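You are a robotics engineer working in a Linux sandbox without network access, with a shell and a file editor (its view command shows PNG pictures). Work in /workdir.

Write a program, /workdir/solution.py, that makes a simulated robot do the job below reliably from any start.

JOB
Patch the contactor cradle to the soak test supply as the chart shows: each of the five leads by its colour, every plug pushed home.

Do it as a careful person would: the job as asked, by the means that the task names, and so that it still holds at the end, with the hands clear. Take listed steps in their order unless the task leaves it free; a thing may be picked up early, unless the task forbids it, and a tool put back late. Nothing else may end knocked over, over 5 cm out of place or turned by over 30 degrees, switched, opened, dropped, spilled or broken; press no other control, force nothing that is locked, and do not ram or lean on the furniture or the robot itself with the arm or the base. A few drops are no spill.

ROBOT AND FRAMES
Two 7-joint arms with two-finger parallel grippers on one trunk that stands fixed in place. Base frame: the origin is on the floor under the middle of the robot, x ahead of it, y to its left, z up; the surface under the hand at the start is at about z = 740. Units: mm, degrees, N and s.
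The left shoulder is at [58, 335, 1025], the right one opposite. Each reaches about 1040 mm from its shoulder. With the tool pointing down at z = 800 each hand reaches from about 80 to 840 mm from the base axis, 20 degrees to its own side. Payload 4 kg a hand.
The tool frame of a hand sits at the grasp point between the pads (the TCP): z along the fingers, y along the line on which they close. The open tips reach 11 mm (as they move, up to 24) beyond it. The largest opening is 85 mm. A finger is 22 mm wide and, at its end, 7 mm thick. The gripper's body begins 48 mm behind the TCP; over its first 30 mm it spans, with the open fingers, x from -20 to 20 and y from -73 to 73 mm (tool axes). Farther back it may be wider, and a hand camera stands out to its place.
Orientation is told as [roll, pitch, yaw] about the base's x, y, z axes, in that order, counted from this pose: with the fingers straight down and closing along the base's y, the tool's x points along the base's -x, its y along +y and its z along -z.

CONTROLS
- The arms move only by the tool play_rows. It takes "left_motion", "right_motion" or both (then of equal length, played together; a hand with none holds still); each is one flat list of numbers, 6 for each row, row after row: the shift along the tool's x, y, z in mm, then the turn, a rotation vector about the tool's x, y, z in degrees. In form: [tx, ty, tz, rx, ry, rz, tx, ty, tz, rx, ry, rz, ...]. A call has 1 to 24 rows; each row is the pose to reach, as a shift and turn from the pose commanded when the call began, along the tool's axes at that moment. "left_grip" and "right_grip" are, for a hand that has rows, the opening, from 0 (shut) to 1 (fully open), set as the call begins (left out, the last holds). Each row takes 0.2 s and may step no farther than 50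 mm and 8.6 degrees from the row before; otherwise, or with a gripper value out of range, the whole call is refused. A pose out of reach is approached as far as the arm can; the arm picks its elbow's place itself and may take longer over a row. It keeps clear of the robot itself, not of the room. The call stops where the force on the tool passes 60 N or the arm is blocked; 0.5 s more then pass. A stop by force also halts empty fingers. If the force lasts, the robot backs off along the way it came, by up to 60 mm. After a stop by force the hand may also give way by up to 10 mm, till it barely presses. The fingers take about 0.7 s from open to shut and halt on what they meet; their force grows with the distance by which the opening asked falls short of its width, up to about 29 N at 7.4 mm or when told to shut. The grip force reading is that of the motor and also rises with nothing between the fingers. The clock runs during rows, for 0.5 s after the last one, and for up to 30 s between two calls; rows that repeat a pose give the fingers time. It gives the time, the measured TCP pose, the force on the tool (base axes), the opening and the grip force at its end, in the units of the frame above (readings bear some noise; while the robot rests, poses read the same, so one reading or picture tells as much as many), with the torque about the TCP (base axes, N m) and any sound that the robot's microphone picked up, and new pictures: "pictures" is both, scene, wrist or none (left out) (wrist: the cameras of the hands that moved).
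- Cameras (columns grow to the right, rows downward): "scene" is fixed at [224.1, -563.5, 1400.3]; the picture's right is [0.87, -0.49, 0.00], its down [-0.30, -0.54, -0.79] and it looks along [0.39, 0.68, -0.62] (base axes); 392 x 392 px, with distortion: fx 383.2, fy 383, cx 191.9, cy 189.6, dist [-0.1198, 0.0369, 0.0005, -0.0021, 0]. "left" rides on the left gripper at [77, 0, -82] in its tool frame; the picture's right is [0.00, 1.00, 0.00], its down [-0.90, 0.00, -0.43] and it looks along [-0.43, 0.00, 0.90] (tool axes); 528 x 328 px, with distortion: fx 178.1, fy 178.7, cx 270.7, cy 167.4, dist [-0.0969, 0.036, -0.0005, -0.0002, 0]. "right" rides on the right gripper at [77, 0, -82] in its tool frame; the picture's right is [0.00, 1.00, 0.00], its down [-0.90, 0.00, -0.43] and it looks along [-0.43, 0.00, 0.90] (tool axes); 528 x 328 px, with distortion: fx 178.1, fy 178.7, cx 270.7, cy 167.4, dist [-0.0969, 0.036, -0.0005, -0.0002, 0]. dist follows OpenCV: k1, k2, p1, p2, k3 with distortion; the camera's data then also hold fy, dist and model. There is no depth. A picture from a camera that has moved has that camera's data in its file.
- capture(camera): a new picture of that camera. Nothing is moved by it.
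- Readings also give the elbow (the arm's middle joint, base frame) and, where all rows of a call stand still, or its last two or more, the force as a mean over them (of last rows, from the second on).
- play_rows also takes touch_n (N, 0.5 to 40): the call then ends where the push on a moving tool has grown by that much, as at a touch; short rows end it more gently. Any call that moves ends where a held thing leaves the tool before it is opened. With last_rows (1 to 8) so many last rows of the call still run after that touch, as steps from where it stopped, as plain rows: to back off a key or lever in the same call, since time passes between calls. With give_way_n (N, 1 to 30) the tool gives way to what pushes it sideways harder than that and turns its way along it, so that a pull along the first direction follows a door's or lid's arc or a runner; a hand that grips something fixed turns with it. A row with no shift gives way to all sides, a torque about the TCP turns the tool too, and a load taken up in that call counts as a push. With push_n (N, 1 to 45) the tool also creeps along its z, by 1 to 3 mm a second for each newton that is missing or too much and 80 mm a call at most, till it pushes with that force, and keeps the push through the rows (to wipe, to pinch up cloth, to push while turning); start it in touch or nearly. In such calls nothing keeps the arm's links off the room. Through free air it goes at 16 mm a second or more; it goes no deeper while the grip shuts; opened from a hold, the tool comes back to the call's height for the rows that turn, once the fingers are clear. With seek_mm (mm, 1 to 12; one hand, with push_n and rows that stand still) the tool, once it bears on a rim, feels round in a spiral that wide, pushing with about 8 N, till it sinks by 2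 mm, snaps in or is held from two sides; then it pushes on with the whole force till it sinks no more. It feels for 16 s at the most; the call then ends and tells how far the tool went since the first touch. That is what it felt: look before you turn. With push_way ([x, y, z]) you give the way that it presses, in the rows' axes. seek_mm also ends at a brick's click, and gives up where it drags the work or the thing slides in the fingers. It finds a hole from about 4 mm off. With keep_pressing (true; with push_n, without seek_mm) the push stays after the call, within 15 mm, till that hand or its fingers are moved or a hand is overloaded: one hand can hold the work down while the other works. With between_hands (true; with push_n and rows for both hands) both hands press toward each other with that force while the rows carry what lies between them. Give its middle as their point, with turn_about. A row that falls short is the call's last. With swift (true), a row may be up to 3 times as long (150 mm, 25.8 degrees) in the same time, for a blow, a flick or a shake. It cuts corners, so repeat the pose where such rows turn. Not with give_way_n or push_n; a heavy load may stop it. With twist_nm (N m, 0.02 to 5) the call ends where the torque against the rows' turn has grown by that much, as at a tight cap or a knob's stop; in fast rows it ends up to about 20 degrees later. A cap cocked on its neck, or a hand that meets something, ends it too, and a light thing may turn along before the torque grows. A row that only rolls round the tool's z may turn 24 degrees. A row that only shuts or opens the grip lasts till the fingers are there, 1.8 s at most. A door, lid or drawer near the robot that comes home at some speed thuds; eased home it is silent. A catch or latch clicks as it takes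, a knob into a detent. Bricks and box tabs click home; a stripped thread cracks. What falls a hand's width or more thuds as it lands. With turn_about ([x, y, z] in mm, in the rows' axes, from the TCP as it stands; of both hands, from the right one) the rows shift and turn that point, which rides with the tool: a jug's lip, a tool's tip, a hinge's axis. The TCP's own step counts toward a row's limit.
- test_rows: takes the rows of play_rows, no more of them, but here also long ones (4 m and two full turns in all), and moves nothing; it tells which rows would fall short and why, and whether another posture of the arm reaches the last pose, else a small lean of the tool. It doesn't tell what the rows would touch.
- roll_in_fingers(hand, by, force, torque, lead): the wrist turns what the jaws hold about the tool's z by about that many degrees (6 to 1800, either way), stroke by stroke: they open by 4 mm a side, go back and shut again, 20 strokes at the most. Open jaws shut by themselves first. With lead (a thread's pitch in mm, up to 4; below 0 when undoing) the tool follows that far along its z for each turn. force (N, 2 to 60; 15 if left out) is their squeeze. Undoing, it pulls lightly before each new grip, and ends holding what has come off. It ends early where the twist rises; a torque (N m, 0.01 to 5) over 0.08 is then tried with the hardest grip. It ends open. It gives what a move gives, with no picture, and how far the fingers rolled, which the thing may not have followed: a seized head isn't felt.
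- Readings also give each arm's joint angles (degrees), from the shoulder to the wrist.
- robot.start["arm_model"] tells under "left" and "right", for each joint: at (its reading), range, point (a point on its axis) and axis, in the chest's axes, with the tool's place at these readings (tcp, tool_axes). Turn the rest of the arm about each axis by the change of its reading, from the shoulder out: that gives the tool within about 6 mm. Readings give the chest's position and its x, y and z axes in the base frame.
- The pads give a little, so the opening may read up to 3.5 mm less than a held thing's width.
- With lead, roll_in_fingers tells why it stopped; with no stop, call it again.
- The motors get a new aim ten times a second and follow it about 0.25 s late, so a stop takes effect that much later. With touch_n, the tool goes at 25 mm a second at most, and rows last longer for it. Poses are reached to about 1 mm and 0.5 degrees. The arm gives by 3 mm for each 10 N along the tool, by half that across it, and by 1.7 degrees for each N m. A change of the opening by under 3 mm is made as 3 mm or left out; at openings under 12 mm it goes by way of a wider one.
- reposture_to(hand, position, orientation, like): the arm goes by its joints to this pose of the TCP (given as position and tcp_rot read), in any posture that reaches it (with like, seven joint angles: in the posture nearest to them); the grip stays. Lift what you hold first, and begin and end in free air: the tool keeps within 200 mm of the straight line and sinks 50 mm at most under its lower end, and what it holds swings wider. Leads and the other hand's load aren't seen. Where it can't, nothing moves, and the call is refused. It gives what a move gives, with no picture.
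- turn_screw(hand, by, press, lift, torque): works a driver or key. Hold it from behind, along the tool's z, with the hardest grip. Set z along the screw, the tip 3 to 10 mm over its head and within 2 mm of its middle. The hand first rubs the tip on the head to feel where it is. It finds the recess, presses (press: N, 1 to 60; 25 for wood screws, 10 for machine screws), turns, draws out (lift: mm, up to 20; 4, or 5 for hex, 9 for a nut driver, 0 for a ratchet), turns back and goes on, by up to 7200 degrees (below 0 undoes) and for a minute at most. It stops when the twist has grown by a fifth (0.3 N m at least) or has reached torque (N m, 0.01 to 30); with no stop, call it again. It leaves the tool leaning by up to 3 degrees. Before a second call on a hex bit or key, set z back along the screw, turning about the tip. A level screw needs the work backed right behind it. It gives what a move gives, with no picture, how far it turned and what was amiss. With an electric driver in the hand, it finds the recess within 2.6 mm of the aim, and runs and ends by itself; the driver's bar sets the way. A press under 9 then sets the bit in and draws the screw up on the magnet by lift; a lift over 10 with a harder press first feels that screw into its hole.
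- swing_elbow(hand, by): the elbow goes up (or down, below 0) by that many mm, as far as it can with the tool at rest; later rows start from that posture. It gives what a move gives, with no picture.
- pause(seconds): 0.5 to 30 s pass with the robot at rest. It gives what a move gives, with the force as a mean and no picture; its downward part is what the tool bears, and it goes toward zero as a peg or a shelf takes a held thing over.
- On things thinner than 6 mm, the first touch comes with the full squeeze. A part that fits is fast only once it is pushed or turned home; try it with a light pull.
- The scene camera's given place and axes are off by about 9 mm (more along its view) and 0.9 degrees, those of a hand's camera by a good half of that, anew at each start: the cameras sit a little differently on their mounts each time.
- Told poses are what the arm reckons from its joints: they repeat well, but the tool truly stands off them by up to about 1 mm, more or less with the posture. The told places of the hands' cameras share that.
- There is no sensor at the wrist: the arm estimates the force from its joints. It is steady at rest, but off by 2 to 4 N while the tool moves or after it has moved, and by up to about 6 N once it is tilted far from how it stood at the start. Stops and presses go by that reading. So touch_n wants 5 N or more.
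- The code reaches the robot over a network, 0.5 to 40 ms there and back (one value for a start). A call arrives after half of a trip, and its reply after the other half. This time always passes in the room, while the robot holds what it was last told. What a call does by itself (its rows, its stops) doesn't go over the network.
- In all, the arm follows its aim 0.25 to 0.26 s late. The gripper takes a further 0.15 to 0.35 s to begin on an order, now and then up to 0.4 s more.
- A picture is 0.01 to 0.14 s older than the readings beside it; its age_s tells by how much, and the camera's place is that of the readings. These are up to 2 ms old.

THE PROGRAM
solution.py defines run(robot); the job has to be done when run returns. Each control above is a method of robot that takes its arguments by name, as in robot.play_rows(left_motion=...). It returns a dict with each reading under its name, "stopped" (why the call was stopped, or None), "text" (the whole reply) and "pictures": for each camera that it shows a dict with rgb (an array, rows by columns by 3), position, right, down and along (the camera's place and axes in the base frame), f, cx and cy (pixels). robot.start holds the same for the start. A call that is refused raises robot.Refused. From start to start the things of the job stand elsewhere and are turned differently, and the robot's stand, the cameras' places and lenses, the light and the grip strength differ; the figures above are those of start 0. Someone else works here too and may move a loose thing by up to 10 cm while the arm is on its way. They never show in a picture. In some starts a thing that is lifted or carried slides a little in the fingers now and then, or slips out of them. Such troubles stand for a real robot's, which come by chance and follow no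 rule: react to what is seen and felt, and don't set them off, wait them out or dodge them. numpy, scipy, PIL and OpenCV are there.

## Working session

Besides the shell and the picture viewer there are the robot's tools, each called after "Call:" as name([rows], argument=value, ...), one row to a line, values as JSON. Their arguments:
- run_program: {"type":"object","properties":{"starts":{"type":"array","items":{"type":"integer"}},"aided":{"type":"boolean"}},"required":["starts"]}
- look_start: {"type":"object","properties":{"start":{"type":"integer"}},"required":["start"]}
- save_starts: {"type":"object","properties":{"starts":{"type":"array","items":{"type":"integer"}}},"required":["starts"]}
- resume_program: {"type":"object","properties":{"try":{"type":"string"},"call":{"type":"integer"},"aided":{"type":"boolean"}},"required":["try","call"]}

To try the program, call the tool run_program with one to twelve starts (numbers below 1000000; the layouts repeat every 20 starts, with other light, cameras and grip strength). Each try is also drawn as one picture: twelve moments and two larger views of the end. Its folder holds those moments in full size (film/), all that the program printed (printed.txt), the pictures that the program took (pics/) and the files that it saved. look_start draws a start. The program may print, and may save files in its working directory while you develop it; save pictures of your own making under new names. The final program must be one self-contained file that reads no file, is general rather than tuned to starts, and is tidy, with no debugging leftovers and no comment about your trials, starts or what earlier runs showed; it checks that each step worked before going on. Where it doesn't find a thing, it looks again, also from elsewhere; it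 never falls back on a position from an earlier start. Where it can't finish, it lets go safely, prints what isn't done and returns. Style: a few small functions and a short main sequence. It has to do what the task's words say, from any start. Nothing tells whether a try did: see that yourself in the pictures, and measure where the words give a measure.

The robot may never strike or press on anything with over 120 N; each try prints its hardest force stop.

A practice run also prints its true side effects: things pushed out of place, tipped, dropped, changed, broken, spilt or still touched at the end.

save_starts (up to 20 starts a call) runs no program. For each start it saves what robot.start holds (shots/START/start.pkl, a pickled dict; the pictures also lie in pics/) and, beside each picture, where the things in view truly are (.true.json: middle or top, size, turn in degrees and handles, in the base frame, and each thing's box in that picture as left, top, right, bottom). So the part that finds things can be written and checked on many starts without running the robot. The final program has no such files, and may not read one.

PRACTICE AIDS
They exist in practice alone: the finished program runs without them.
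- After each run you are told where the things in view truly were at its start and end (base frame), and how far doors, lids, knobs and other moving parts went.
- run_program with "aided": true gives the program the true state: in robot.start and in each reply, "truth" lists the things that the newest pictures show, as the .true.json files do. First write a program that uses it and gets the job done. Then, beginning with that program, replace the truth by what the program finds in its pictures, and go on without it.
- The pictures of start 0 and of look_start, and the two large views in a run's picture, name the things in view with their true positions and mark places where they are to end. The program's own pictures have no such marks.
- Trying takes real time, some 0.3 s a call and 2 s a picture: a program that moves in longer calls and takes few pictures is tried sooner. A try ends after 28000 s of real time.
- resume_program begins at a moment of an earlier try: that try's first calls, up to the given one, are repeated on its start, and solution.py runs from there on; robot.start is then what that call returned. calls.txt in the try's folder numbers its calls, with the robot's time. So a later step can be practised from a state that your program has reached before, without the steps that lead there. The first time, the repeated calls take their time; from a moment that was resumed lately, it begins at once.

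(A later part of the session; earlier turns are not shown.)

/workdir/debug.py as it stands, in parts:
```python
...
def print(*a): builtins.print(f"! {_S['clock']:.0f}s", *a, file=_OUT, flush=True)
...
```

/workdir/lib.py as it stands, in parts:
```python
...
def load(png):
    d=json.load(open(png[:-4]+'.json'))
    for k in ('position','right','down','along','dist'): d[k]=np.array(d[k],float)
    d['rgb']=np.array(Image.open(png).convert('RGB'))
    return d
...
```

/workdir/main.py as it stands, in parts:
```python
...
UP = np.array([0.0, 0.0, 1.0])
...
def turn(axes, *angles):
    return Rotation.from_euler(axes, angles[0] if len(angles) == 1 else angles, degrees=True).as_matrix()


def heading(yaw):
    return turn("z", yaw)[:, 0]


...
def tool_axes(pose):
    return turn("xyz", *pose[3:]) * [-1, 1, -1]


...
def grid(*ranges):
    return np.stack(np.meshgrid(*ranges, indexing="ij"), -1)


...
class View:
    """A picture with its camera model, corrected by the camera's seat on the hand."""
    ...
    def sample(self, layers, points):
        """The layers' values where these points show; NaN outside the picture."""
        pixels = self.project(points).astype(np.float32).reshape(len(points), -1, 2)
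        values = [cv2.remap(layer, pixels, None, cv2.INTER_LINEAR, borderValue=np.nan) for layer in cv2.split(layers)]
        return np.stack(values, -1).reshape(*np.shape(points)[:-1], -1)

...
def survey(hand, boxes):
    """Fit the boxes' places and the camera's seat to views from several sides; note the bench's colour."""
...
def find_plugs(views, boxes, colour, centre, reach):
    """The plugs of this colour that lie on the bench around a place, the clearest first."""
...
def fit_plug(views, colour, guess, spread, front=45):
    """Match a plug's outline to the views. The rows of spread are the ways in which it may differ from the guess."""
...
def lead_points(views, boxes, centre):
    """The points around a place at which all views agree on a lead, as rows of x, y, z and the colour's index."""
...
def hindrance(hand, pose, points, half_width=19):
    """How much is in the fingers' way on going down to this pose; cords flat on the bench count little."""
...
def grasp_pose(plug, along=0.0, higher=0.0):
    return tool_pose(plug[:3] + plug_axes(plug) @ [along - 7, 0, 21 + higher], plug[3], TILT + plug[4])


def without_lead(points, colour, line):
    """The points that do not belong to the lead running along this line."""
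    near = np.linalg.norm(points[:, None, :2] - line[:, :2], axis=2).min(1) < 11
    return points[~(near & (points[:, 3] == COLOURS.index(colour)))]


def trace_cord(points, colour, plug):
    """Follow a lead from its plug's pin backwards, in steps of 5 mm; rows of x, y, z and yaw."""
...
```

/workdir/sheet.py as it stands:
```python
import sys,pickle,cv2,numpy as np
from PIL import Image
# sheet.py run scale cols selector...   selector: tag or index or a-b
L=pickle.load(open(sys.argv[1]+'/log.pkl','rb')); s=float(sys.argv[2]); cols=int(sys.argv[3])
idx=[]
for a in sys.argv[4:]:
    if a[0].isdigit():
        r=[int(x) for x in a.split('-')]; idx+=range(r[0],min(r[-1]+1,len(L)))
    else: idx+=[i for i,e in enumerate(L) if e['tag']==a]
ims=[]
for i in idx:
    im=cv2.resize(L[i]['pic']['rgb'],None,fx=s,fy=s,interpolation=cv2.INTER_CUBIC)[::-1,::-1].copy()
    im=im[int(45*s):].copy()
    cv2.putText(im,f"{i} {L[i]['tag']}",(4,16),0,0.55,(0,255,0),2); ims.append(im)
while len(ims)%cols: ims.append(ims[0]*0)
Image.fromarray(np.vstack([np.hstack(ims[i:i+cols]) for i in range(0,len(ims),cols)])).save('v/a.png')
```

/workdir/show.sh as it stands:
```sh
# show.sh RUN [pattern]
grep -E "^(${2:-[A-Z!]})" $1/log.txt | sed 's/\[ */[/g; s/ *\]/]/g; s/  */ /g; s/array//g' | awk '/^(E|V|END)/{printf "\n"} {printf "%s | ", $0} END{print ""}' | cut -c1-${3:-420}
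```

```bash
cd /workdir && bash show.sh runs/010_start0 | head -32
```

```text
V right [-1.3 1. -2.2 -0.2 -0. 0.3] [([594.1, -70.4, 778.1, 0.]), ([594.1, 139.8, 778. , 0.1])] [216.2 171.4 133.4] | 
V left [0.4 4.3 8. 0. 0.6 -0.5] [([597. , -72. , 778.1, 1.1]), ([593.9, 138.1, 778. , 1.1])] [212.3 169.1 131.9] | 
E brown r pic 21 call 59 [464. 17.7 745.8 20.7 0.9] true-fit [0.2 -0.2 0.2] tilt 90 | G along/up [0. -0.] strain 480 tip err [0.5 0.7 -0.1] tilt 90 | P depth 16.6 True off [0.7 -1.4] strain 564 | C brown 1 r 0.3 [-0. 0.5 -0.1] tilt 90 | 
E brown l pic 29 call 95 [452.9 67.9 745.4 50.8 0.1] true-fit [2. 2.2 0.6] tilt 90 | G along/up [0. -0.] strain 477 tip err [2.7 -0.3 0.9] tilt 90 | P depth -0.6 False off [-0.3 -0.9] strain 493 | P depth -0.6 False off [-0.5 1.5] strain 493 | P depth -0.7 False off [0.1 -4.] strain 493 | P depth 15.4 True off [3.4 -2.1] strain 493 | C brown L1 l -2.2 [1.5 2.1 -0.] tilt 91 | 
E red l pic 37 call 144 [540.4 143.8 745.8 5.5 -0.1] true-fit [-0. 3.8 0.2] tilt 90 | G along/up [-0. -0.] strain 465 tip err [-0.3 -0.9 0.2] tilt 90 | P depth -0.2 False off [-0.2 0.7] strain 585 | P depth -0.1 False off [-0.8 1.] strain 585 | P depth -0.0 False off [-0.5 -3.3] strain 585 | P depth 15.9 True off [3.5 -1.2] strain 585 | C red A1 l 1.4 [-1.6 2.3 -0.1] tilt 90 | 
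E red l pic 45 call 193 [537.1 196. 745.9 16.1 0.1] true-fit [-0.1 3.1 1.1] tilt 89 | S 196 go_down stopped in row 11 (left hand): the force on the tool changed by as muc [-0.8 -0.3 0.8] | ! 211s red lead: something is under the fingers | 
E red l pic 50 call 208 [538.6 196.1 746.4 20.8 0.4] true-fit [-0.4 2.8 0.6] tilt 89 | S 211 go_down stopped in row 10 (left hand): the force on the tool changed by as muc [-0.2 0. 1.2] | S 214 tug stopped in row 5 (left hand): the force on the tool changed by as much [2.9 1.7 1.2] | T tug done 216 | 
E red l pic 55 call 227 [538. 196.6 745.8 23.4 0.2] true-fit [0.5 2.9 1.2] tilt 89 | T tug done 235 | 
E red l pic 60 call 246 [517.3 130.4 746.6 55.3 -1.1] true-fit [2.3 2.4 -0.6] tilt 90 | G along/up [-3. 3.] strain 497 tip err [2.1 -0.3 1.1] tilt 90 | P depth -2.0 False off [0. -2.1] strain 532 | P depth -2.0 False off [0.3 1.] strain 532 | P depth -2.0 False off [-0.9 -3.9] strain 532 | P depth 14.2 True off [3.1 -0.9] strain 532 | C red 24 V l 0.4 [-0.6 2.1 -0.] tilt 91 | 
E blue r pic 68 call 296 [512.2 -96.6 746. 15.4 0.2] true-fit [0.8 -0.6 0.] tilt 90 | G along/up [-0. 0.] strain 452 tip err [0.6 -0.2 -0.] tilt 90 | P depth 16.4 True off [0.6 -0.9] strain 515 | C blue A2 r -0.0 [-0.1 0.5 -0.1] tilt 90 | ! 356s blue lead: the plug is not where it was seen | ! 365s blue lead: the plug is not where it was seen | ! 375s blue lead: the plug is not where it was seen | ! 385s blue lead: t
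E black r pic 106 call 396 [439.2 -135.7 745.7 3.7 1.] true-fit [0.9 0.4 0.3] tilt 90 | G along/up [0. -0.] strain 375 tip err [0.5 -0.3 -0.1] tilt 90 | P depth 15.8 True off [0.6 -0.7] strain 546 | C black 3 r -0.5 [-0.1 0.5 -0.1] tilt 89 | 
E black l pic 114 call 432 [476. -204.4 745.2 -34.5 1.] true-fit [-3.2 2.3 0.8] tilt 90 | G along/up [0. 0.] strain 623 tip err [-3. -1.2 0.2] tilt 90 | P depth 26.6 False off [0.8 -9.3] strain 504 | C black L2 l None [-26.6 -20.4 -32.] tilt 90 | 
E black l pic 122 call 471 [552.2 147.5 745.4 38.5 0.1] true-fit [1.6 2.5 0.6] tilt 90 | T tug done 479 | 
E black l pic 127 call 490 [529.6 116.8 746.6 30.7 -3.8] true-fit [0.7 3.2 2.4] tilt 79 | T tug done 498 | 
E black l pic 132 call 509 [465.6 82.5 746.2 71.9 -0.5] true-fit [3.2 1.9 1.8] tilt 82 | ! 552s black lead: the cord was missed | 
E black l pic 137 call 525 [465.7 83. 745.8 70.4 -0.7] true-fit [2.7 2. 2.2] tilt 82 | G along/up [3. 3.] strain 499 tip err [2.9 0. -1.2] tilt 82 | P depth -1.2 False off [-0.6 -1.5] strain 504 | P depth -1.4 False off [-0.2 0.4] strain 504 | P depth -1.0 False off [-0.2 -4.1] strain 504 | P depth -1.2 False off [1.8 -0.] strain 504 | P depth -1.2 False off [-2.4 -2.3] strain 504 | P depth -1.1 False off [-0.3 4.6] 
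E grey l pic 148 call 597 [531.4 235.7 746.4 59.8 -1.3] true-fit [3.1 2.3 -0.4] tilt 90 | H 603 tug heard: pop | T tug done 605 | 
E grey l pic 153 call 616 [567.2 210.6 746.4 48.2 -1.2] true-fit [1.2 2.2 -0.4] tilt 90 | T tug done 624 | 
E grey l pic 158 call 635 [546.1 184. 746.6 49.7 -0.5] true-fit [1.8 2.4 -0.6] tilt 90 | G along/up [-0. 0.] strain 491 tip err [2.4 -0.1 -0.] tilt 90 | P depth -5.0 False off [-1.9 -0.9] strain 655 | P depth -5.2 False off [-2. 2.1] strain 655 | P depth -5.2 False off [-1.4 -3.5] strain 655 | P depth -5.1 False off [-0.2 0.5] strain 655 | P depth -4.9 False off [-3.4 -0.1] strain 655 | P depth -5.1 False off [-1.4 4
E grey l pic 164 call 690 [542.8 173.4 747.7 69.3 0.3] true-fit [2.2 2.2 1.3] tilt 90 | ! 769s grey lead: the cord was missed | 
E grey l pic 169 call 706 [542.7 173.2 748. 69.6 0.9] true-fit [2.5 2.1 1.] tilt 90 | ! 786s grey lead: the cord was missed | 
E grey l pic 174 call 722 [542.8 173.2 747.6 69.5 0.9] true-fit [2.4 2.2 1.4] tilt 90 | ! 804s grey lead: the cord was missed | 
E grey l pic 179 call 738 [543.2 173.3 747.2 69. 0.] true-fit [2.2 2.6 1.8] tilt 90 | T tug done 746 | C brown L1 l None [-103.4 -41.9 -30.] tilt 84 | C black L2 l None [-162.9 -138.8 -27.] tilt 90 | C grey L3 l None [-34.6 18.8 -29.] tilt 90 | C red 24 V l 0.4 [-0.6 2.1 -0.] tilt 90 | C blue 0 V l None [-41.9 -84.1 -32.] tilt 90 | C red A1 l 1.8 [-1.6 2.3 -0.1] tilt 90 | C brown 1 l 1.6 [-2.3 2.3 -0.1] tilt 90 | C b
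E brown l pic 204 call 800 [475. 161.1 746.4 23.3 -2.6] true-fit [0.7 3.3 1.6] tilt 84 | G along/up [-0. -0.] strain 412 tip err [0.8 -0.5 -0.4] tilt 84 | P depth 1.2 False off [-0.3 -0.9] strain 493 | P depth 1.3 False off [0.1 0.3] strain 493 | P depth 1.4 False off [-0.2 -2.5] strain 493 | P depth 17.4 True off [3.3 -2.6] strain 493 | C brown L1 l -2.7 [1.5 2.1 -0.] tilt 90 | ! 931s blue lead: the plug is not wher
E black l pic 247 call 929 [424.5 45.1 748.6 92.1 1.1] true-fit [3.9 0.2 2.4] tilt 87 | T tug done 937 | 
E black l pic 252 call 948 [451. -27.2 746.9 92.2 0.4] true-fit [3.2 0.7 2.1] tilt 89 | G along/up [-0. -0.] strain 583 tip err [4. 0.1 1.8] tilt 89 | P depth -1.7 False off [-0.5 -2.] strain 504 | P depth -1.4 False off [-0.9 0.4] strain 504 | P depth -1.4 False off [-0.4 -3.4] strain 504 | P depth -1.0 False off [1.8 -2.1] strain 504 | P depth -1.3 False off [-2.1 -2.2] strain 504 | P depth -1.3 False off [-1. 5.] 
E black l pic 258 call 1009 [477.2 411.4 743.7 -81.5 -0.7] true-fit [412.9 -34.5 4.3] tilt 84 | ! 1108s black lead: the cord was not found | 
E black l pic 263 call 1020 [477.1 411.5 743.9 -81.2 -0.6] true-fit [412.9 -36.7 4.1] tilt 84 | ! 1119s black lead: the cord was not found | ! 1129s black lead: the plug is not where it was seen | ! 1141s black lead: the plug is not where it was seen | 
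E black l pic 278 call 1053 [477.4 411.5 743.6 -81. -0.9] true-fit [412.7 -37.8 4.4] tilt 84 | ! 1156s black lead: the place is out of reach | 
E grey l pic 283 call 1065 [563.9 157.4 747.5 55.5 0.6] true-fit [1.8 1.4 1.5] tilt 90 | T tug done 1073 | 
E grey l pic 288 call 1084 [552.1 235.3 747.3 71.3 -0.] true-fit [2.6 1.3 1.7] tilt 90 | T tug done 1092 | 
```

```bash
cd /workdir && bash show.sh runs/010_start13 | head -22 | cut -c1-330; sed -n 1,40p runs/010_start0/log.txt | cut -c1-150 | sed 's/  */ /g'
```

```text
V right [-1. -0.3 -0.7 0.4 -0.1 -0.4] [([645.2, 90.2, 777.9, 0.3]), ([646.3, -119.9, 778. , 0.3])] [149.5 116.9 87.5] | 
V left [0.1 1.2 1.2 0.1 0.4 -0.2] [([645. , 90.8, 777.8, 0.2]), ([645.6, -119.2, 778.1, 0.2])] [146.5 111.4 79.5] | 
E brown r pic 21 call 59 [563.8 -32.7 745.9 -33.6 0.6] true-fit [-1.4 0.2 0.1] tilt 90 | G along/up [-0. 0.] strain 566 tip err [-1.3 0.3 0.2] tilt 90 | P depth 16.0 True off [0.1 -0.6] strain 586 | C brown 1 r 0.9 [-2.1 -0.1 -0.] tilt 89 | 
E brown l pic 29 call 94 [586.9 12.2 745.6 -37.6 0.8] true-fit [-0.4 -1.3 0.4] tilt 90 | G along/up [-0. -0.] strain 578 tip err [-0.3 -0.1 -0.2] tilt 90 | P depth 16.7 True off [-0.2 -0.6] strain 555 | C brown L1 l -0.3 [-0.7 -0.8 0.2] tilt 90 | 
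E red l pic 37 call 129 [562.5 148.4 746.6 3.5 0.7] true-fit [-0.5 -0.6 -0.6] tilt 90 | T tug done 137 | 
E red r pic 42 call 149 [487.7 146.5 746.6 22.7 1.] true-fit [-1.3 0.5 -0.6] tilt 90 | G along/up [-6. 3.] strain 590 tip err [-0.8 0.7 -0.4] tilt 90 | P depth 15.7 True off [0.1 -0.2] strain 602 | C red A1 r 2.7 [-1.9 -0.1 -0.] tilt 90 | H 178 take heard: pop | G along/up [-0. -0.] strain 585 tip err [0.5 0.7 -0.4] tilt 90 | P 
E red l pic 53 call 208 [553.2 185. 749.9 58.6 -3.6] true-fit [-2.3 -1. 1.1] tilt 77 | ! 245s red lead: the fingers did not close on the plug alone | 
E red l pic 58 call 224 [554.1 185.4 749.2 63.7 -3.4] true-fit [-2.1 -0.1 1.8] tilt 78 | G along/up [3. 0.] strain 514 tip err [-3. -0.3 -2.2] tilt 77 | P depth 2.3 False off [0.1 -0.9] strain 598 | P depth 21.1 True off [-0.2 -1.9] strain 598 | C red 24 V l 0.5 [-1.1 -0.8 0.2] tilt 90 | 
E blue r pic 66 call 266 [574. -137.2 746.1 -7.4 0.2] true-fit [-2.1 0.5 -0.1] tilt 90 | G along/up [-0. -0.] strain 499 tip err [-1.7 -0.3 -0.4] tilt 90 | P depth 16.1 True off [-0.1 -0.5] strain 549 | C blue A2 r 1.1 [-2.6 -0. -0.] tilt 90 | ! 342s blue lead: the plug is not where it was seen | ! 352s blue lead: the plug is no
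E black r pic 104 call 366 [509.4 -204.7 745.3 30.3 1.] true-fit [-0.4 1. 0.7] tilt 90 | T tug done 374 | 
E black r pic 109 call 385 [440.2 -242.1 745.3 29.1 1.6] true-fit [-0.6 0.5 0.7] tilt 90 | T tug done 393 | 
E black r pic 114 call 404 [390.1 -255.5 745.5 164.7 0.1] true-fit [-11.1 -0.4 0.5] tilt 90 | ! 461s black lead: something is under the fingers | 
E black r pic 119 call 421 [390.9 -255.7 745.5 165.5 0.1] true-fit [-10.2 -0.3 0.5] tilt 90 | ! 488s black lead: something is under the fingers | 
E black l pic 124 call 440 [389.9 -255. 745.2 165.8 1.1] true-fit [-11.4 0.2 0.8] tilt 90 | G along/up [3. 3.] strain 724 tip err [-11. 0.7 1.3] tilt 91 | S 468 push stopped in row 2 (left hand): the arm was blocked (hand on something o [-3.7 -1.2 1.9] | P depth 21.3 False off [-3.1 -6.] strain 568 | C black L2 l None [-29.9 -13
E black l pic 132 call 484 [614.2 113. 747.3 3.1 -1.4] true-fit [-15.2 0.6 5.7] tilt 102 | ! 570s black lead: the fingers did not close on the plug alone | 
E black l pic 137 call 500 [613.9 113.8 747.6 5. -2.1] true-fit [-15.9 0.2 5.4] tilt 102 | ! 588s black lead: the fingers did not close on the plug alone | 
E grey l pic 142 call 516 [544.9 215.9 746.6 3.5 -0.4] true-fit [-0.9 -0.1 -0.6] tilt 90 | G along/up [-0. -0.] strain 442 tip err [-1.1 -0.6 0.3] tilt 90 | P depth 16.9 True off [0.2 0.] strain 582 | C grey L3 l -2.2 [-1. -0.8 0.2] tilt 90 | ! 640s grey lead: the plug is not where it was seen | ! 650s grey lead: the plug is not
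E grey r pic 160 call 573 [663.1 -300.2 747. 16.4 7.5] true-fit [76.1 383.2 31.] tilt 90 | ! 667s grey lead: the fingers did not close on the plug alone | 
E grey r pic 165 call 589 [565.4 123.4 746.9 35.6 -0.6] true-fit [-1.1 1.2 -0.9] tilt 90 | G along/up [0. 3.] strain 626 tip err [-0.7 0.4 -0.] tilt 90 | P depth 15.4 True off [-0.2 -0.1] strain 559 | C grey 5 r -1.1 [-2.4 -0. -0.] tilt 90 | C blue A2 r 2.2 [-2.6 -0. -0.] tilt 90 | C grey 5 r -0.5 [-2.4 -0. -0.] tilt 90 | C blac
E black r pic 234 call 792 [407.4 -174.6 747. -118.3 2.2] true-fit [0.2 -0.5 2.] tilt 90 | G along/up [3. -0.] strain 440 tip err [-0.3 -0.4 -3.7] tilt 84 | P depth -0.5 False off [0.5 -1.8] strain 571 | P depth 17.2 True off [0. -2.] strain 571 | C black 3 r 0.2 [-2.3 -0.1 -0.] tilt 90 | ! 923s black lead: the plug is not where
E black l pic 257 call 867 [529.5 366.9 746. -79. -0.7] true-fit [281.6 23.5 6.] tilt 100 | ! 955s black lead: the cord was not found | 
 1 l 1s unfold [ 380. 254.8 1060. 0. 0. 0.2] e [-0.4 0.2 -0.2 0. 0. 0. ] F [-1.2 0.2 1.9] w 85.3 
 3 r 4s unfold [ 380. -94.9 1060. 0. 0. -0. ] e [-0.4 -0.6 -0.6 -0.1 0. 0.1] F [0.5 0.3 0. ] w 85.3 
 5 r 12s search_boxes [440. -30. 930. 0. -28. -0.] e [-0.1 0.4 -0.3 -0.1 -0.1 -0.3] F [1.2 0.1 1. ] w 85.3 
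 7 r 13s survey [421.6 -51.9 868. 0. 0. 0.5] e [ 0.4 -1.1 0.3 0.1 0.2 0.5] F [-0.1 0.8 0. ] w 22.1 
 9 r 14s survey [421.4 -26.9 868. 0. 0. 0.5] e [-0.1 1.2 -0.1 0. -0.2 -0.5] F [ 0.1 0.5 -0.3] w 22.1 
 11 r 15s survey [421.2 -1.9 868. 0. 0. 0.5] e [-0.3 -0.6 -0.2 -0.3 0.1 0.1] F [ 0.5 0.5 -0.4] w 22.1 
 13 r 17s survey [481.6 -56.4 853. 0. -12. 30.5] e [ 0.8 -0.1 -0.4 0. -0.1 0.1] F [ 0. 1.9 -0.2] w 85.3 
 15 r 19s survey [491.4 -26.3 823. 0. -25. 0.5] e [-0.3 0.9 0.2 0. 0.1 0.2] F [-0.8 0.7 1.1] w 85.3 
 17 r 20s survey [491.1 -25.4 840. 0. -24.9 0.7] e [ 0.3 -0.7 0.1 0. 0. 0. ] F [0.4 0.8 0.2] w 85.3 
 18 r 21s survey [500.9 33.8 868. 0. 0. 0.5] e [-0.4 -0.2 0.1 0.4 -0.2 -0.1] F [ 0.5 0.1 -1.2] w 85.3 
 20 r 23s survey [490.4 93.7 823. 0. -25. 0.5] e [-0.2 -0.4 0.2 -0.1 0.1 0. ] F [1.1 0.1 0.5] w 85.3 
 22 r 24s survey [490.2 93.3 840. -0.1 -24.9 0.5] e [ 0.7 0.3 -0.1 0.1 0. 0. ] F [ 0.3 0.7 -0.3] w 85.3 
 23 r 26s survey [480.1 123.6 853. 0. -12. -29.5] e [-0.5 0.6 -0.9 -0.3 -0.1 -0.2] F [0.5 0.9 0.2] w 85.3 
 25 r 27s survey [510.9 33.9 840. 0. -12. 0.5] e [ 1. -0.3 0.6 0. -0.2 0.3] F [0.3 0.3 0.1] w 85.3 
V right [-1.3 1. -2.2 -0.2 -0. 0.3] [array([594.1, -70.4, 778.1, 0. ]), array([594.1, 139.8, 778. , 0.1])] [216.2 171.4 133.4]
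 27 r 29s park [511.9 33.6 900. 0. -12.2 0.8] e [-0.5 -0.1 0.5 0. 0. -0.1] F [-0.1 1. -0.5] w 85.3 
 28 r 32s park [ 380. -480. 1030. 0. 0. -60.] e [-0.1 -0.8 -1. 0. 0.2 0.1] F [0.1 1.1 0.3] w 85.3 
 29 l 35s survey [420.1 118.1 868. 0. 0. 0.5] e [ 0.4 -0.9 -0.1 0.1 -0.2 0.1] F [-0.4 -0.6 0.4] w 22.4 
 31 l 36s survey [420.4 93.1 868. 0. 0. 0.5] e [-0.1 0.4 -0.5 0. 0.2 -0.3] F [-0.7 -0.2 0.4] w 22.4 
 33 l 36s survey [420.6 68.1 868. 0. 0. 0.5] e [0. 0.9 0.1 0. 0.2 0.2] F [-0.9 0.3 0.8] w 22.4 
 35 l 38s survey [480.1 123.6 853. 0. -12. -29.5] e [ 0. -0.5 0.9 0.2 0. -0.3] F [-1.2 -0.7 0.5] w 85.3 
 37 l 40s survey [490.4 93.7 823. 0. -25. 0.5] e [ 0.7 -0.4 0.6 -0.5 -0.1 0.5] F [-0.8 -0.1 1. ] w 85.3 
 39 l 41s survey [491.1 93.3 840. -0.5 -25.1 1. ] e [-0.3 0.6 -0.4 0.1 0.1 -0.1] F [-1.1 -0.3 -0.6] w 85.3 
 40 l 43s survey [500.9 33.8 868. 0. 0. 0.5] e [-0.5 -0.4 -1. 0.3 0. 0. ] F [-1. -1.7 0.2] w 85.3 
 42 l 44s survey [491.4 -26.3 823. 0. -25. 0.5] e [ 0.8 -0.3 1.4 0. -0.2 0.2] F [-0.4 -0.1 1.4] w 85.3 
 44 l 45s survey [492.2 -26.6 840. 0. -25.2 0.7] e [ 0.3 0.3 -0.3 0. 0. 0. ] F [-0.9 -0.7 2.4] w 85.3 
 45 l 47s survey [481.6 -56.4 853. 0. -12. 30.5] e [-0.8 -0.2 -0.1 -0.1 0.1 0. ] F [ 0.4 -1.3 0.3] w 85.3 
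 47 l 49s survey [510.9 33.9 840. 0. -12. 0.5] e [ 0.5 0.9 0.3 -0.1 -0.1 -0.3] F [-0.4 0.2 0.9] w 85.3 
V left [ 0.4 4.3 8. 0. 0.6 -0.5] [array([597. , -72. , 778.1, 1.1]), array([593.9, 138.1, 778. , 1.1])] [212.3 169.1 131.9]
 49 l 51s loose_plugs [446.6 -29.8 948. 0. 0. 1.1] e [-0.4 -1.5 -0.4 0.1 -0.2 0. ] F [-0.2 -0.2 1.5] w 22.4 
 51 l 52s loose_plugs [503.8 121.3 948. 0. -12. 1.1] e [ 0.5 0.9 -0.4 0. 0.3 0.1] F [-0.2 -0.3 0.4] w 22.4 
 53 l 55s park [ 380. 480. 1030. 0. 0. 60.] e [ 0.3 -0.3 0.5 0.1 0.2 -0.2] F [-0.1 -0.4 0. ] w 22.4 
 54 r 59s examine [457.5 -40. 843.1 0. -5.2 0.1] e [ 1.2 0.8 -1.1 -0.1 0.2 -0.3] F [-0.1 -0.2 0. ] w 22.1 
 56 r 60s examine [512.5 15.1 863.1 0. -0. 0.1] e [-0.2 -0.6 0.8 0. 0. 0.1] F [0.8 0.1 0.4] w 22.1 
 58 r 61s examine [457.4 70. 843.1 0. -5.2 0.1] e [-0.1 0.3 -0.9 0. -0.2 0. ] F [ 0.2 0. -1.1] w 22.1 
E brown r pic 21 call 59 [464. 17.7 745.8 20.7 0.9] true-fit [ 0.2 -0.2 0.2] tilt 90
 60 r 63s go_down [457.1 15.1 845. 0. -12.9 20.7] e [ 0.5 -0.6 1. 0.2 -0. 0.2] F [0.7 0.1 0.4] w 22.1 
 61 r 64s go_down [457.1 15.1 811.7 0. -12.9 20.7] e [-0. 0.4 -0.9 -0.2 0.4 -0.3] F [ 0.4 0.4 -0.6] w 22.1 
 62 r 67s go_down [457.1 15.1 766.7 0. -12.9 20.7] e [ 0.2 0.3 -0.2 -0.2 -0.2 0.2] F [ 0.5 -0.2 0.2] w 22.1 
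 63 r 68s take [457.3 15.4 766.5 -0.2 -13.1 20.9] e [0. 0. 0.1 0. 0. 0. ] F [ 0.6 -0.3 0.3] w 13.3 
```

```bash
cd /workdir && python3 sheet.py runs/010_start0 0.8 4 1-18
```

```text
(no output)
```

View /workdir/v/a.png

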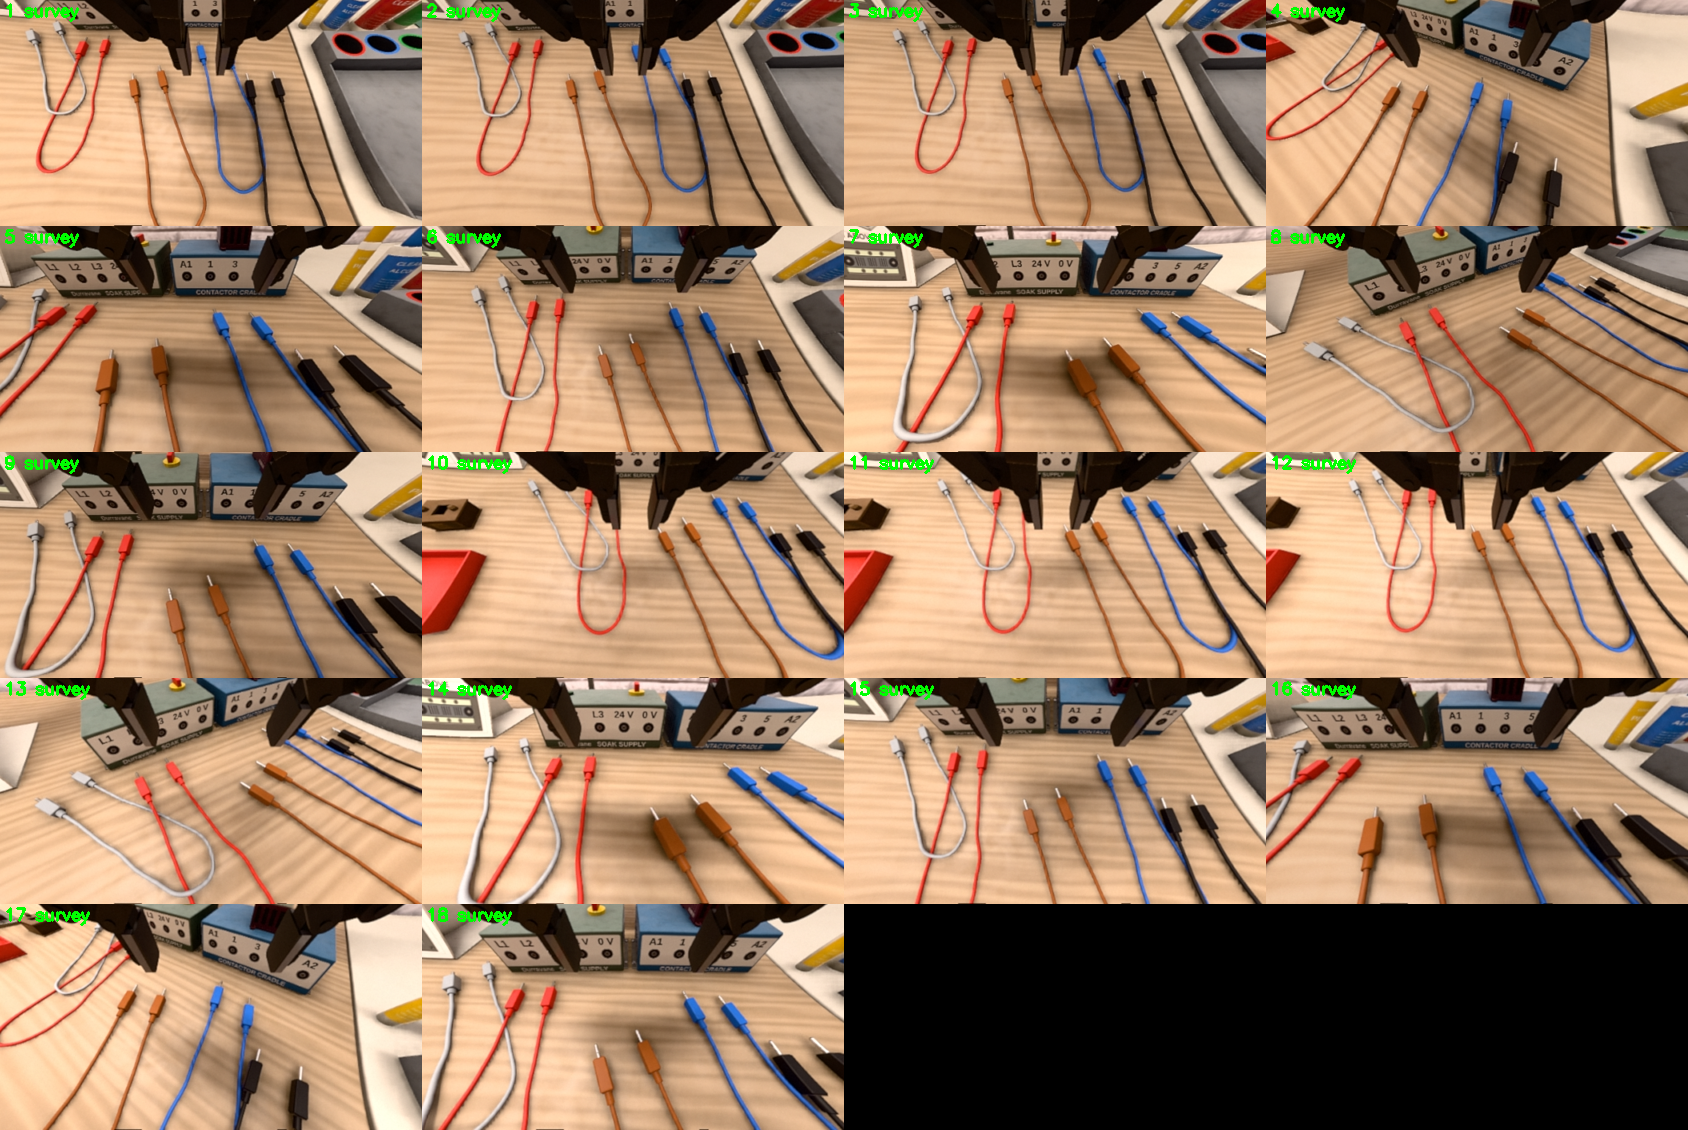

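```bash
cd /workdir && cat > dat.py <<'EOF'
import pickle,glob,json,numpy as np,cv2
from main import *
import main
from PIL import Image
np.set_printoptions(precision=2,suppress=True,linewidth=200)
def log(run): return pickle.load(open(glob.glob(f'runs/{run}')[0]+'/log.pkl','rb'))
def V(e): return View(e['pic'],e['mount'],e['bench'])
def tplugs(e):
    for t in e['truth'] or []:
        if t['name'].endswith(' plug'):
            el=np.radians(t['tilt']-90); ax=heading(t['yaw']+90)*np.cos(el)+UP*np.sin(el)
            yield t['name'].split()[0],np.array(t['centre'])-4*ax,t['yaw']+90,t['tilt']-90
PAL=np.array([[170,90,20],[255,0,0],[0,80,255],[0,0,0],[0,200,120]],np.float32)
def paint(s): return np.clip(255*(1-s.sum(-1,keepdims=True)).clip(0,1)+s@PAL,0,255).astype(np.uint8)
class Replay(Hand):
    """A hand that replays logged pictures."""
    def __init__(s,L,i):
        s.L,s.i=L,i; e=L[i]; s.name=e['hand']; s.side=1 if s.name=='left' else -1
        s.mount,s.bench,s.boxes=e['mount'],e['bench'],e['boxes']; s.views=[]
    def look(s,*a,**k):
        s.e=s.L[s.i]; s.i+=1; v=View(s.e['pic'],s.mount,s.bench); s.views.append(v); return v
    @property
    def pose(s): return s.e['pose']
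def save(ims,cols):
    while len(ims)%cols: ims.append(ims[0]*0)
    Image.fromarray(np.vstack([np.hstack(ims[i:i+cols]) for i in range(0,len(ims),cols)]).astype(np.uint8)).save('v/a.png')
EOF
cat > t8.py <<'EOF'
from dat import *
ls=main.least_squares
def spy(f,x0,**k):
    r=ls(f,x0,**k); print('  nfev',r.nfev,'cost',round(r.cost,2),'finger',r.fun[8].round(2),'rms',r.fun[9:].std().round(3),'max',np.abs(r.fun[9:]).max().round(2),len(r.fun))
    g=lambda v:np.delete(f(v),8); r2=ls(g,x0,**k); print('  without finger',r2.x,'cost',round(r2.cost,2),'finger resid',f(r2.x)[8].round(2)); return r
main.least_squares=spy
for run in ('010_start0','010_start13'):
    L=log(run)
    for i in (1,10):
        h=Replay(L,i); survey(h,L[i]['boxes']); print(run,h.name,h.mount,list(h.boxes.values()))
EOF
python3 t8.py
```

```text
  nfev 11 cost 0.47 finger -0.06 rms 0.11 max 0.3 83
  without finger [ -0.59   0.98  -2.19  -0.15  -0.08   0.38 593.92 -70.1  778.09  -0.05 594.27 140.15 778.03  -0.03] cost 0.42 finger resid -1.66
010_start0 right [-1.28  0.96 -2.19 -0.16 -0.02  0.32] [array([594.06, -70.44, 778.09,   0.05]), array([594.13, 139.81, 778.03,   0.06])]
  nfev 13 cost 4.64 finger -0.57 rms 0.349 max 0.76 85
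  without finger [  6.46   4.91   8.04   0.15   0.03  -0.03 595.83 -68.93 778.15   0.22 595.32 141.18 777.98   0.2 ] cost 0.34 finger resid -16.51
010_start0 left [ 0.41  4.32  7.98  0.04  0.6  -0.54] [array([597.  , -72.02, 778.09,   1.08]), array([593.92, 138.1 , 778.01,   1.08])]
  nfev 9 cost 0.54 finger -0.15 rms 0.115 max 0.24 87
  without finger [   0.47   -0.34   -0.73    0.35   -0.19   -0.27  645.51   91.06  777.91    0.14  645.97 -119.06  778.      0.08] cost 0.26 finger resid -3.83
010_start13 right [-1.04 -0.34 -0.73  0.35 -0.06 -0.39] [array([645.22,  90.23, 777.9 ,   0.32]), array([ 646.26, -119.88,  778.01,    0.27])]
  nfev 13 cost 0.53 finger -0.07 rms 0.112 max 0.24 89
  without finger [   0.88    1.16    1.22    0.06    0.34   -0.18  645.11   91.22  777.82    0.13  645.46 -118.75  778.06    0.11] cost 0.47 finger resid -1.91
010_start13 left [ 0.15  1.16  1.21  0.05  0.4  -0.23] [array([644.96,  90.82, 777.82,   0.22]), array([ 645.6 , -119.15,  778.07,    0.21])]
```

```bash
cd /workdir && cat > ex.py <<'EOF'
# ex.py run colour:pic ... -> examine views, top-down
from dat import *
import sys
L=log(sys.argv[1]); ims=[]
for a in sys.argv[2:]:
    c,i=a.split(':')[:2]; i=int(i); vs=[V(e) for e in L[i:i+3]]; boxes=L[i]['boxes']
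    P=L[i]['pose'][:3]/2+L[i+2]['pose'][:3]/2+[10,0,0]
    F=find_plugs(vs,boxes,c,P[:2],(80,80)); F.sort(key=lambda p:np.linalg.norm((p-np.r_[P,0,0])[:2]))
    plug=fit_plug(vs,c,F[0],np.diag([5,5,0.7,10,1.5])) if F else np.r_[P,0,0]
    pts=lead_points(vs,boxes,plug)
    G=grid(plug[0]+np.arange(70,-140,-.5),plug[1]+np.arange(105,-105,-.5),[748.])[:,:,0]
    im=np.nan_to_num(vs[1].sample(vs[1].rgb,G)).clip(0,255).astype(np.uint8).copy(); b=np.full_like(im,255)
    px=lambda p:(int((G[0,0,1]-p[1])*2),int((G[0,0,0]-p[0])*2))
    for p in pts[np.argsort(pts[:,2])]:
        cv2.circle(b,px(p),2 if p[2]>745 else 1,PAL[int(p[3])].tolist(),-1)
    if F:
        line=trace_cord(pts,c,plug); others=without_lead(pts,c,line); h=Replay(L,i)
        for p in line: cv2.circle(b,px(p),2,(255,0,255),-1)
        costs=[hindrance(h,grasp_pose(plug,al,hi),others) for al,hi in product((0,3,-3,-6),(0,3))]
        q=grasp_pose(plug); tip=q[:3]+tool_axes(q)@[0,0,24]
        for m in (im,b): cv2.polylines(m,[np.array([px(tip+turn('z',plug[3])@[x,y,0]) for x,y in((-13,-19),(13,-19),(13,19),(-13,19))])],True,(255,200,0),1)
        print(a,plug.round(1),np.round(costs,1))
    cv2.putText(im,a,(4,16),0,0.55,(0,255,0),2); ims+=[im,b]
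save(ims,4)
EOF
python3 ex.py 010_start0 red:45 red:55 blue:76 black:122 black:132 grey:148 grey:153 grey:164
```

```text
red:45 [537.1 196.  746.   16.1   0.1] [21.  20.  21.  21.  20.  20.  18.9 18.9]
red:55 [538.  196.6 745.8  23.4   0.2] [23.1 22.5 26.2 24.6 24.2 22.5 23.1 21.5]
black:122 [552.1 147.5 745.5  38.6   0.2] [33.2 22.2 28.5 18.4 36.9 25.3 39.7 27.3]
black:132 [465.6  82.5 746.2  71.9  -0.5] [25.2 24.  21.  18.9 32.3 29.2 34.4 31.6]
grey:148 [531.4 235.7 746.4  59.8  -1.3] [26.2 24.2 24.2 21.  29.4 26.2 32.6 29.4]
grey:153 [567.2 210.6 746.4  48.2  -1.2] [1000. 1000. 1000. 1000. 1000. 1000. 1000. 1000.]
grey:164 [542.7 173.3 747.8  69.2   0.2] [36.8 36.8 36.8 36.8 34.7 34.7 31.6 31.6]
```

View /workdir/v/a.png

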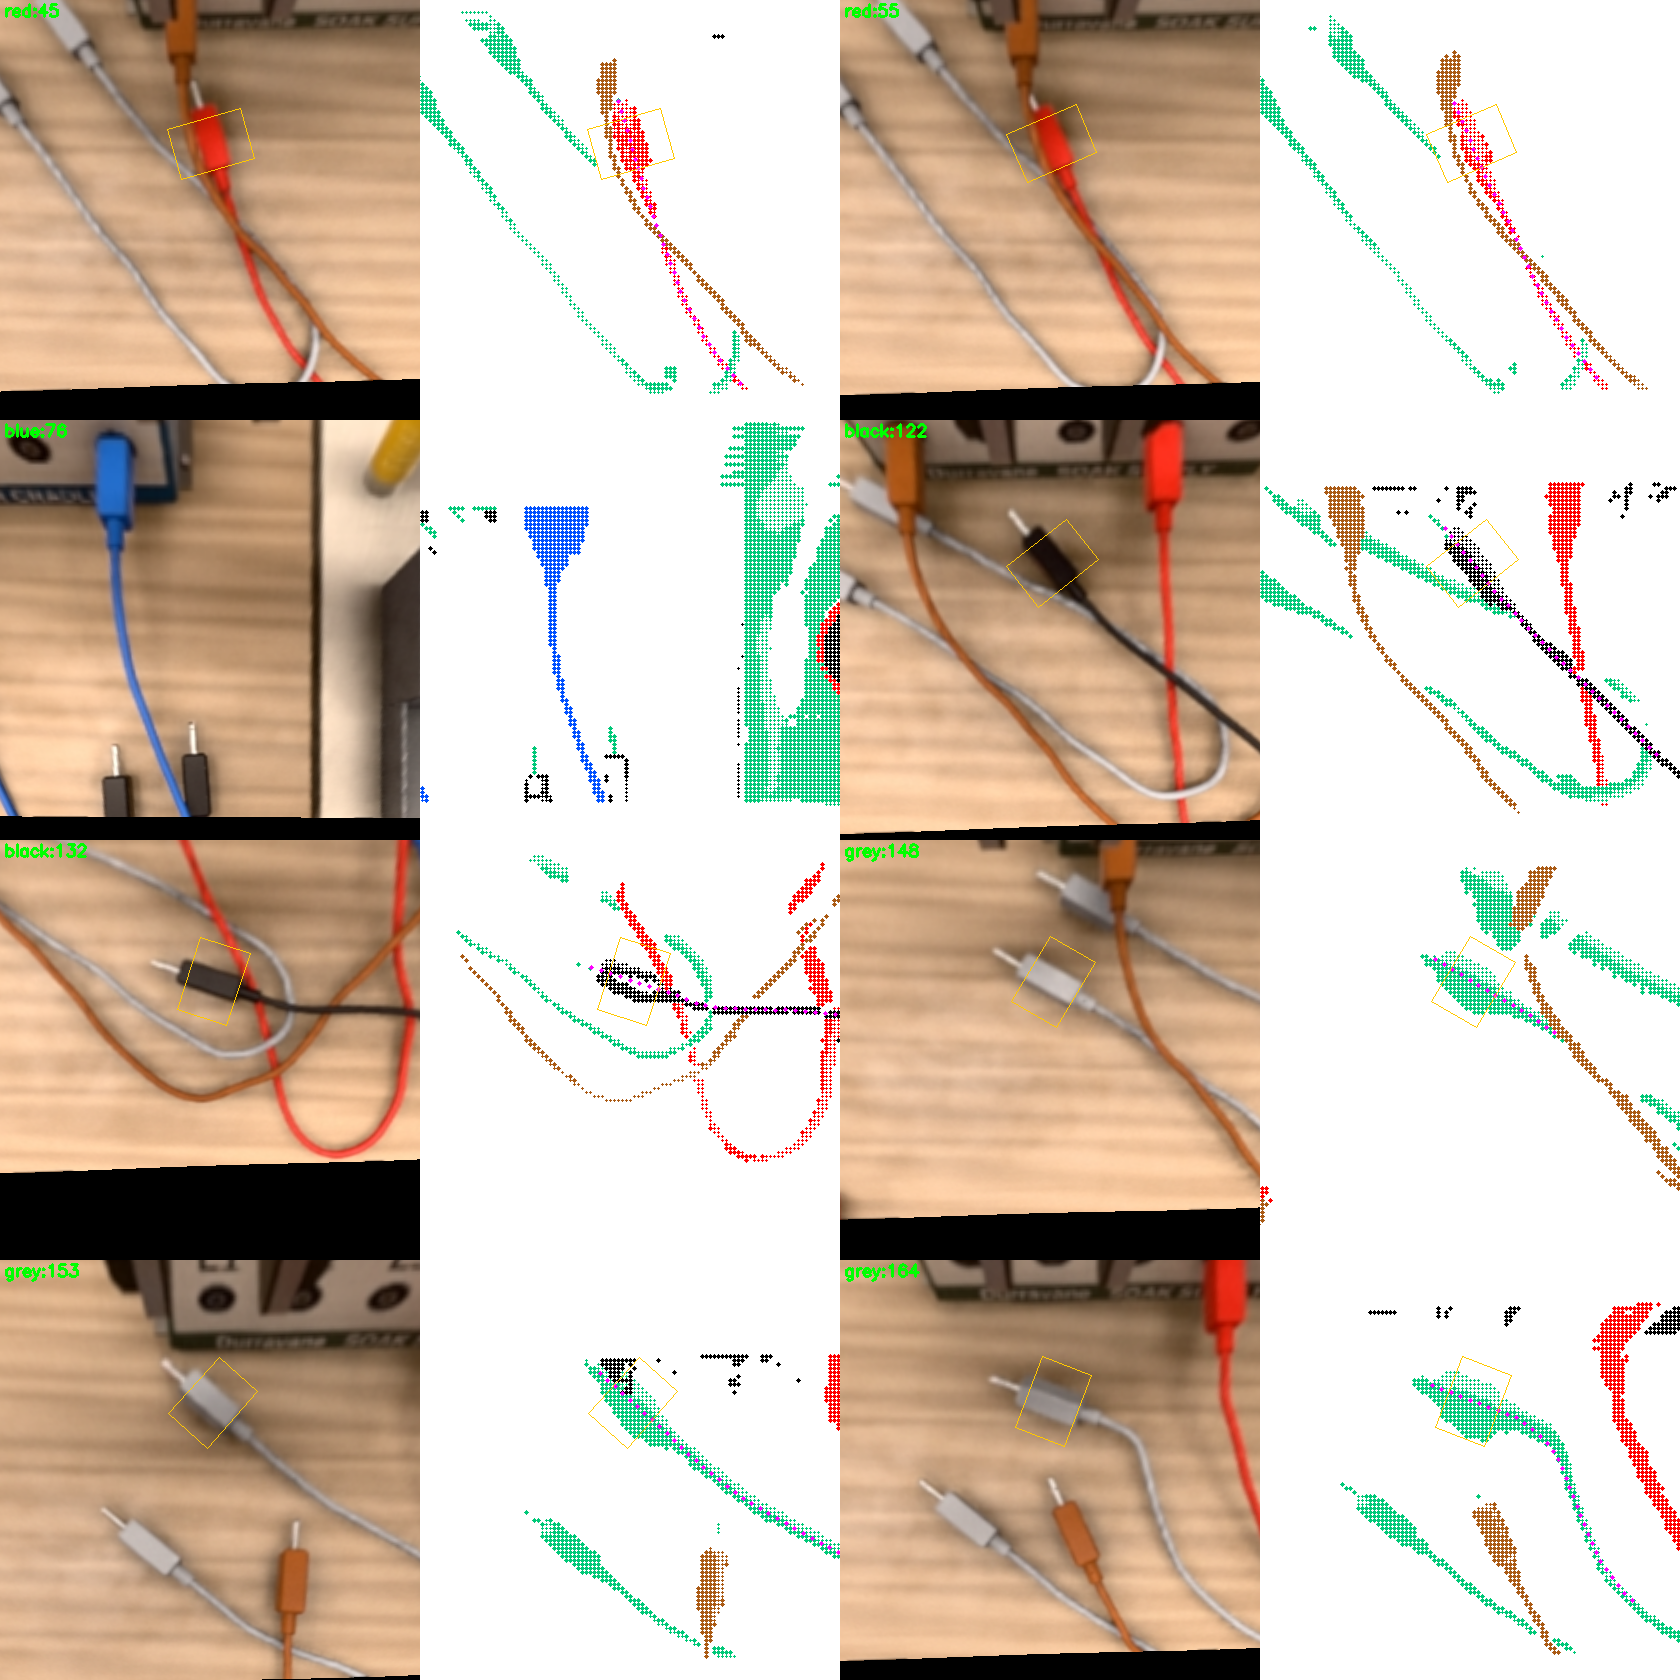

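```bash
cd /workdir && awk '/^E black l pic 114/{f=1} f{print} /^C black L2/{if(f)exit}' runs/010_start0/log.txt | sed 's/  */ /g' | cut -c1-130 | sed -n '2,28p'; grep -n "^H\|^S" runs/010_start13/log.txt | cut -c1-150 | head -12; python3 sheet.py runs/010_start0 1 3 117-119 140-141 161-163 115
```

```text
 433 l 459s go_down [ 469.9 -200.3 845. 0. -13. -34.5] e [ 0.3 -0.4 0.9 -0.1 0.1 0. ] F [-0.9 0.4 1.4] w 22.1 
 434 l 460s go_down [ 469.9 -200.3 811.1 0. -13. -34.5] e [ 0.4 0.4 -1.4 -0.1 0.2 0.1] F [ 0.1 -0.7 2.1] w 22.1 
 435 l 462s go_down [ 469.9 -200.3 766.1 0. -13. -34.5] e [0.5 0.4 0. 0. 0.2 0.1] F [0.3 1.1 2.3] w 22.1 
 436 l 464s take [ 470.4 -199.9 766.1 0. -12.8 -34.4] e [-0.8 -0.5 0.6 0. 0. -0.5] F [1.1 0.8 1.5] w 12.7 
 437 l 465s take [ 440.8 -180.6 769.7 0. -12.8 -34.9] e [ 0.5 -0.4 0.3 -0.1 -0.1 0. ] F [-0.8 -0.2 1.2] w 12.7 
 438 l 466s take [ 441.3 -181. 840. -0.1 -12.9 -34.9] e [-0.8 0.7 -0.3 0. 0.1 0. ] F [-0.8 0.7 1.5] w 12.7 
G along/up [0. 0.] strain 623 tip err [-3. -1.2 0.2] tilt 90
 440 l 469s insert [474.4 10.6 836.9 -0. -12.4 -15.4] e [-0.5 0.3 -0.3 -0.1 -0.3 0. ] F [1.1 0.3 1.2] w 12.7 
 441 l 472s insert [503. 172.1 834.5 0. -12. 1.1] e [-0.6 0.3 0.5 0.2 0.3 0.1] F [-1.8 -1. -0.6] w 12.7 
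 442 l 474s insert [543. 172.9 813.5 0. -12. 1.1] e [ 0.3 -0.7 0.1 -0.1 -0.1 0.2] F [-0.5 0.1 0.2] w 12.7 
 443 l 475s insert [546. 173. 799.5 0. -12. 1.1] e [-0.2 -0.1 0.7 -0.1 -0.1 -0.3] F [-0.8 0.2 -0.7] w 12.7 
 444 l 476s insert [547. 173. 799.5 0. -12. 1.1] e [ 0.1 0.4 -0.8 -0.1 0. 0.2] F [-0.7 0.5 -0.2] w 12.7 
 445 l 478s push [561.1 173.7 798.7 -0.1 -12. 1.3] e [-3.1 -0.5 0.2 0. 0.3 0. ] F [-9. 0.3 0.5] w 12.7 
 446 l 478s push [562. 173.3 798.9 -0.1 -11.7 1.3] e [-3.9 -0.3 -0.2 0.5 0.3 -0.1] F [-14.5 0.7 3.1] w 12.7 
 447 l 479s push [562.1 173.1 798.7 0.4 -11.4 1.2] e [-3.9 -0.1 -0.3 0.1 0.3 -0.2] F [-20.1 0.6 5.4] w 12.7 
 448 l 480s push [562.2 173.1 798.4 0.5 -11.1 1. ] e [-3.7 -0.2 -0.5 0.1 0.6 -0.1] F [-27.5 1.8 5.3] w 12.7 
 449 l 481s push [562.5 173. 797.9 0.6 -10.5 0.9] e [-2.6 -0.2 -1.5 0. 0.5 -0.1] F [-31.3 1. 5.1] w 12.7 
 450 l 482s push [563.9 172.9 796.4 0.6 -10. 0.8] e [-2.6 0. -1.5 0.1 0.4 0.1] F [-33.4 0.4 3.2] w 12.7 
 451 l 483s push [565.3 173. 794.9 0.7 -9.6 0.9] e [-1. -0.1 -2.6 0. 0.3 0. ] F [-33.2 0.6 0.5] w 12.7 
 452 l 484s push [568.3 173. 792.3 0.7 -9.3 0.9] e [ 4. 0.9 -2. -0.1 -0.3 0. ] F [-25.1 0.3 -5. ] w 12.7 
 453 l 485s push [576.3 174. 790.3 0.6 -9.6 0.9] e [-4. -0.2 0.1 0.1 0.3 0. ] F [-31.4 1.1 -3.6] w 12.7 
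 454 l 486s push [576.3 173.9 790.4 0.7 -9.3 0.9] e [ 4.3 -0.2 0.1 -0.1 -0.2 -0.4] F [-25.3 0.4 -3.8] w 13.3 
 455 l 487s push [564.1 173.1 782.3 0.6 -9.5 0.5] e [15.4 0.6 8.1 -0.3 -2.3 0.7] F [-3.5 -0.5 0.7] w 13.3 
P depth 26.6 False off [ 0.8 -9.3] strain 504
 456 l 488s plug_in [579.5 173.7 790.4 0.3 -11.8 1.2] e [ 0. 0.2 0.9 -0.1 0. 0. ] F [-4.4 0.3 0.5] w 21.6 
 457 l 489s plug_in [569.5 173.7 836.3 0.2 -11.8 1.2] e [ 1.2 -0.4 0.8 -0.1 -0.3 0. ] F [0.3 0.2 1.8] w 22.1 
 458 l 490s seat_gap [548.7 151.3 843. 0. -8. 1.1] e [-0.7 -1.1 -0.3 -0.1 0. 0.1] F [-1.9 0.2 0. ] w 22.1 
145:H 178 take heard: pop
386:S 468 push stopped in row 2 (left hand): the arm was blocked (hand on something o [-3.7 -1.2  1.9]
546:H 662 take heard: pop
571:H 686 take heard: pop
760:H 937 take heard: pop
784:H 960 take heard: pop
809:H 984 take heard: pop
834:H 1008 take heard: pop
858:H 1031 take heard: pop
883:H 1055 take heard: pop
907:H 1078 take heard: pop
```

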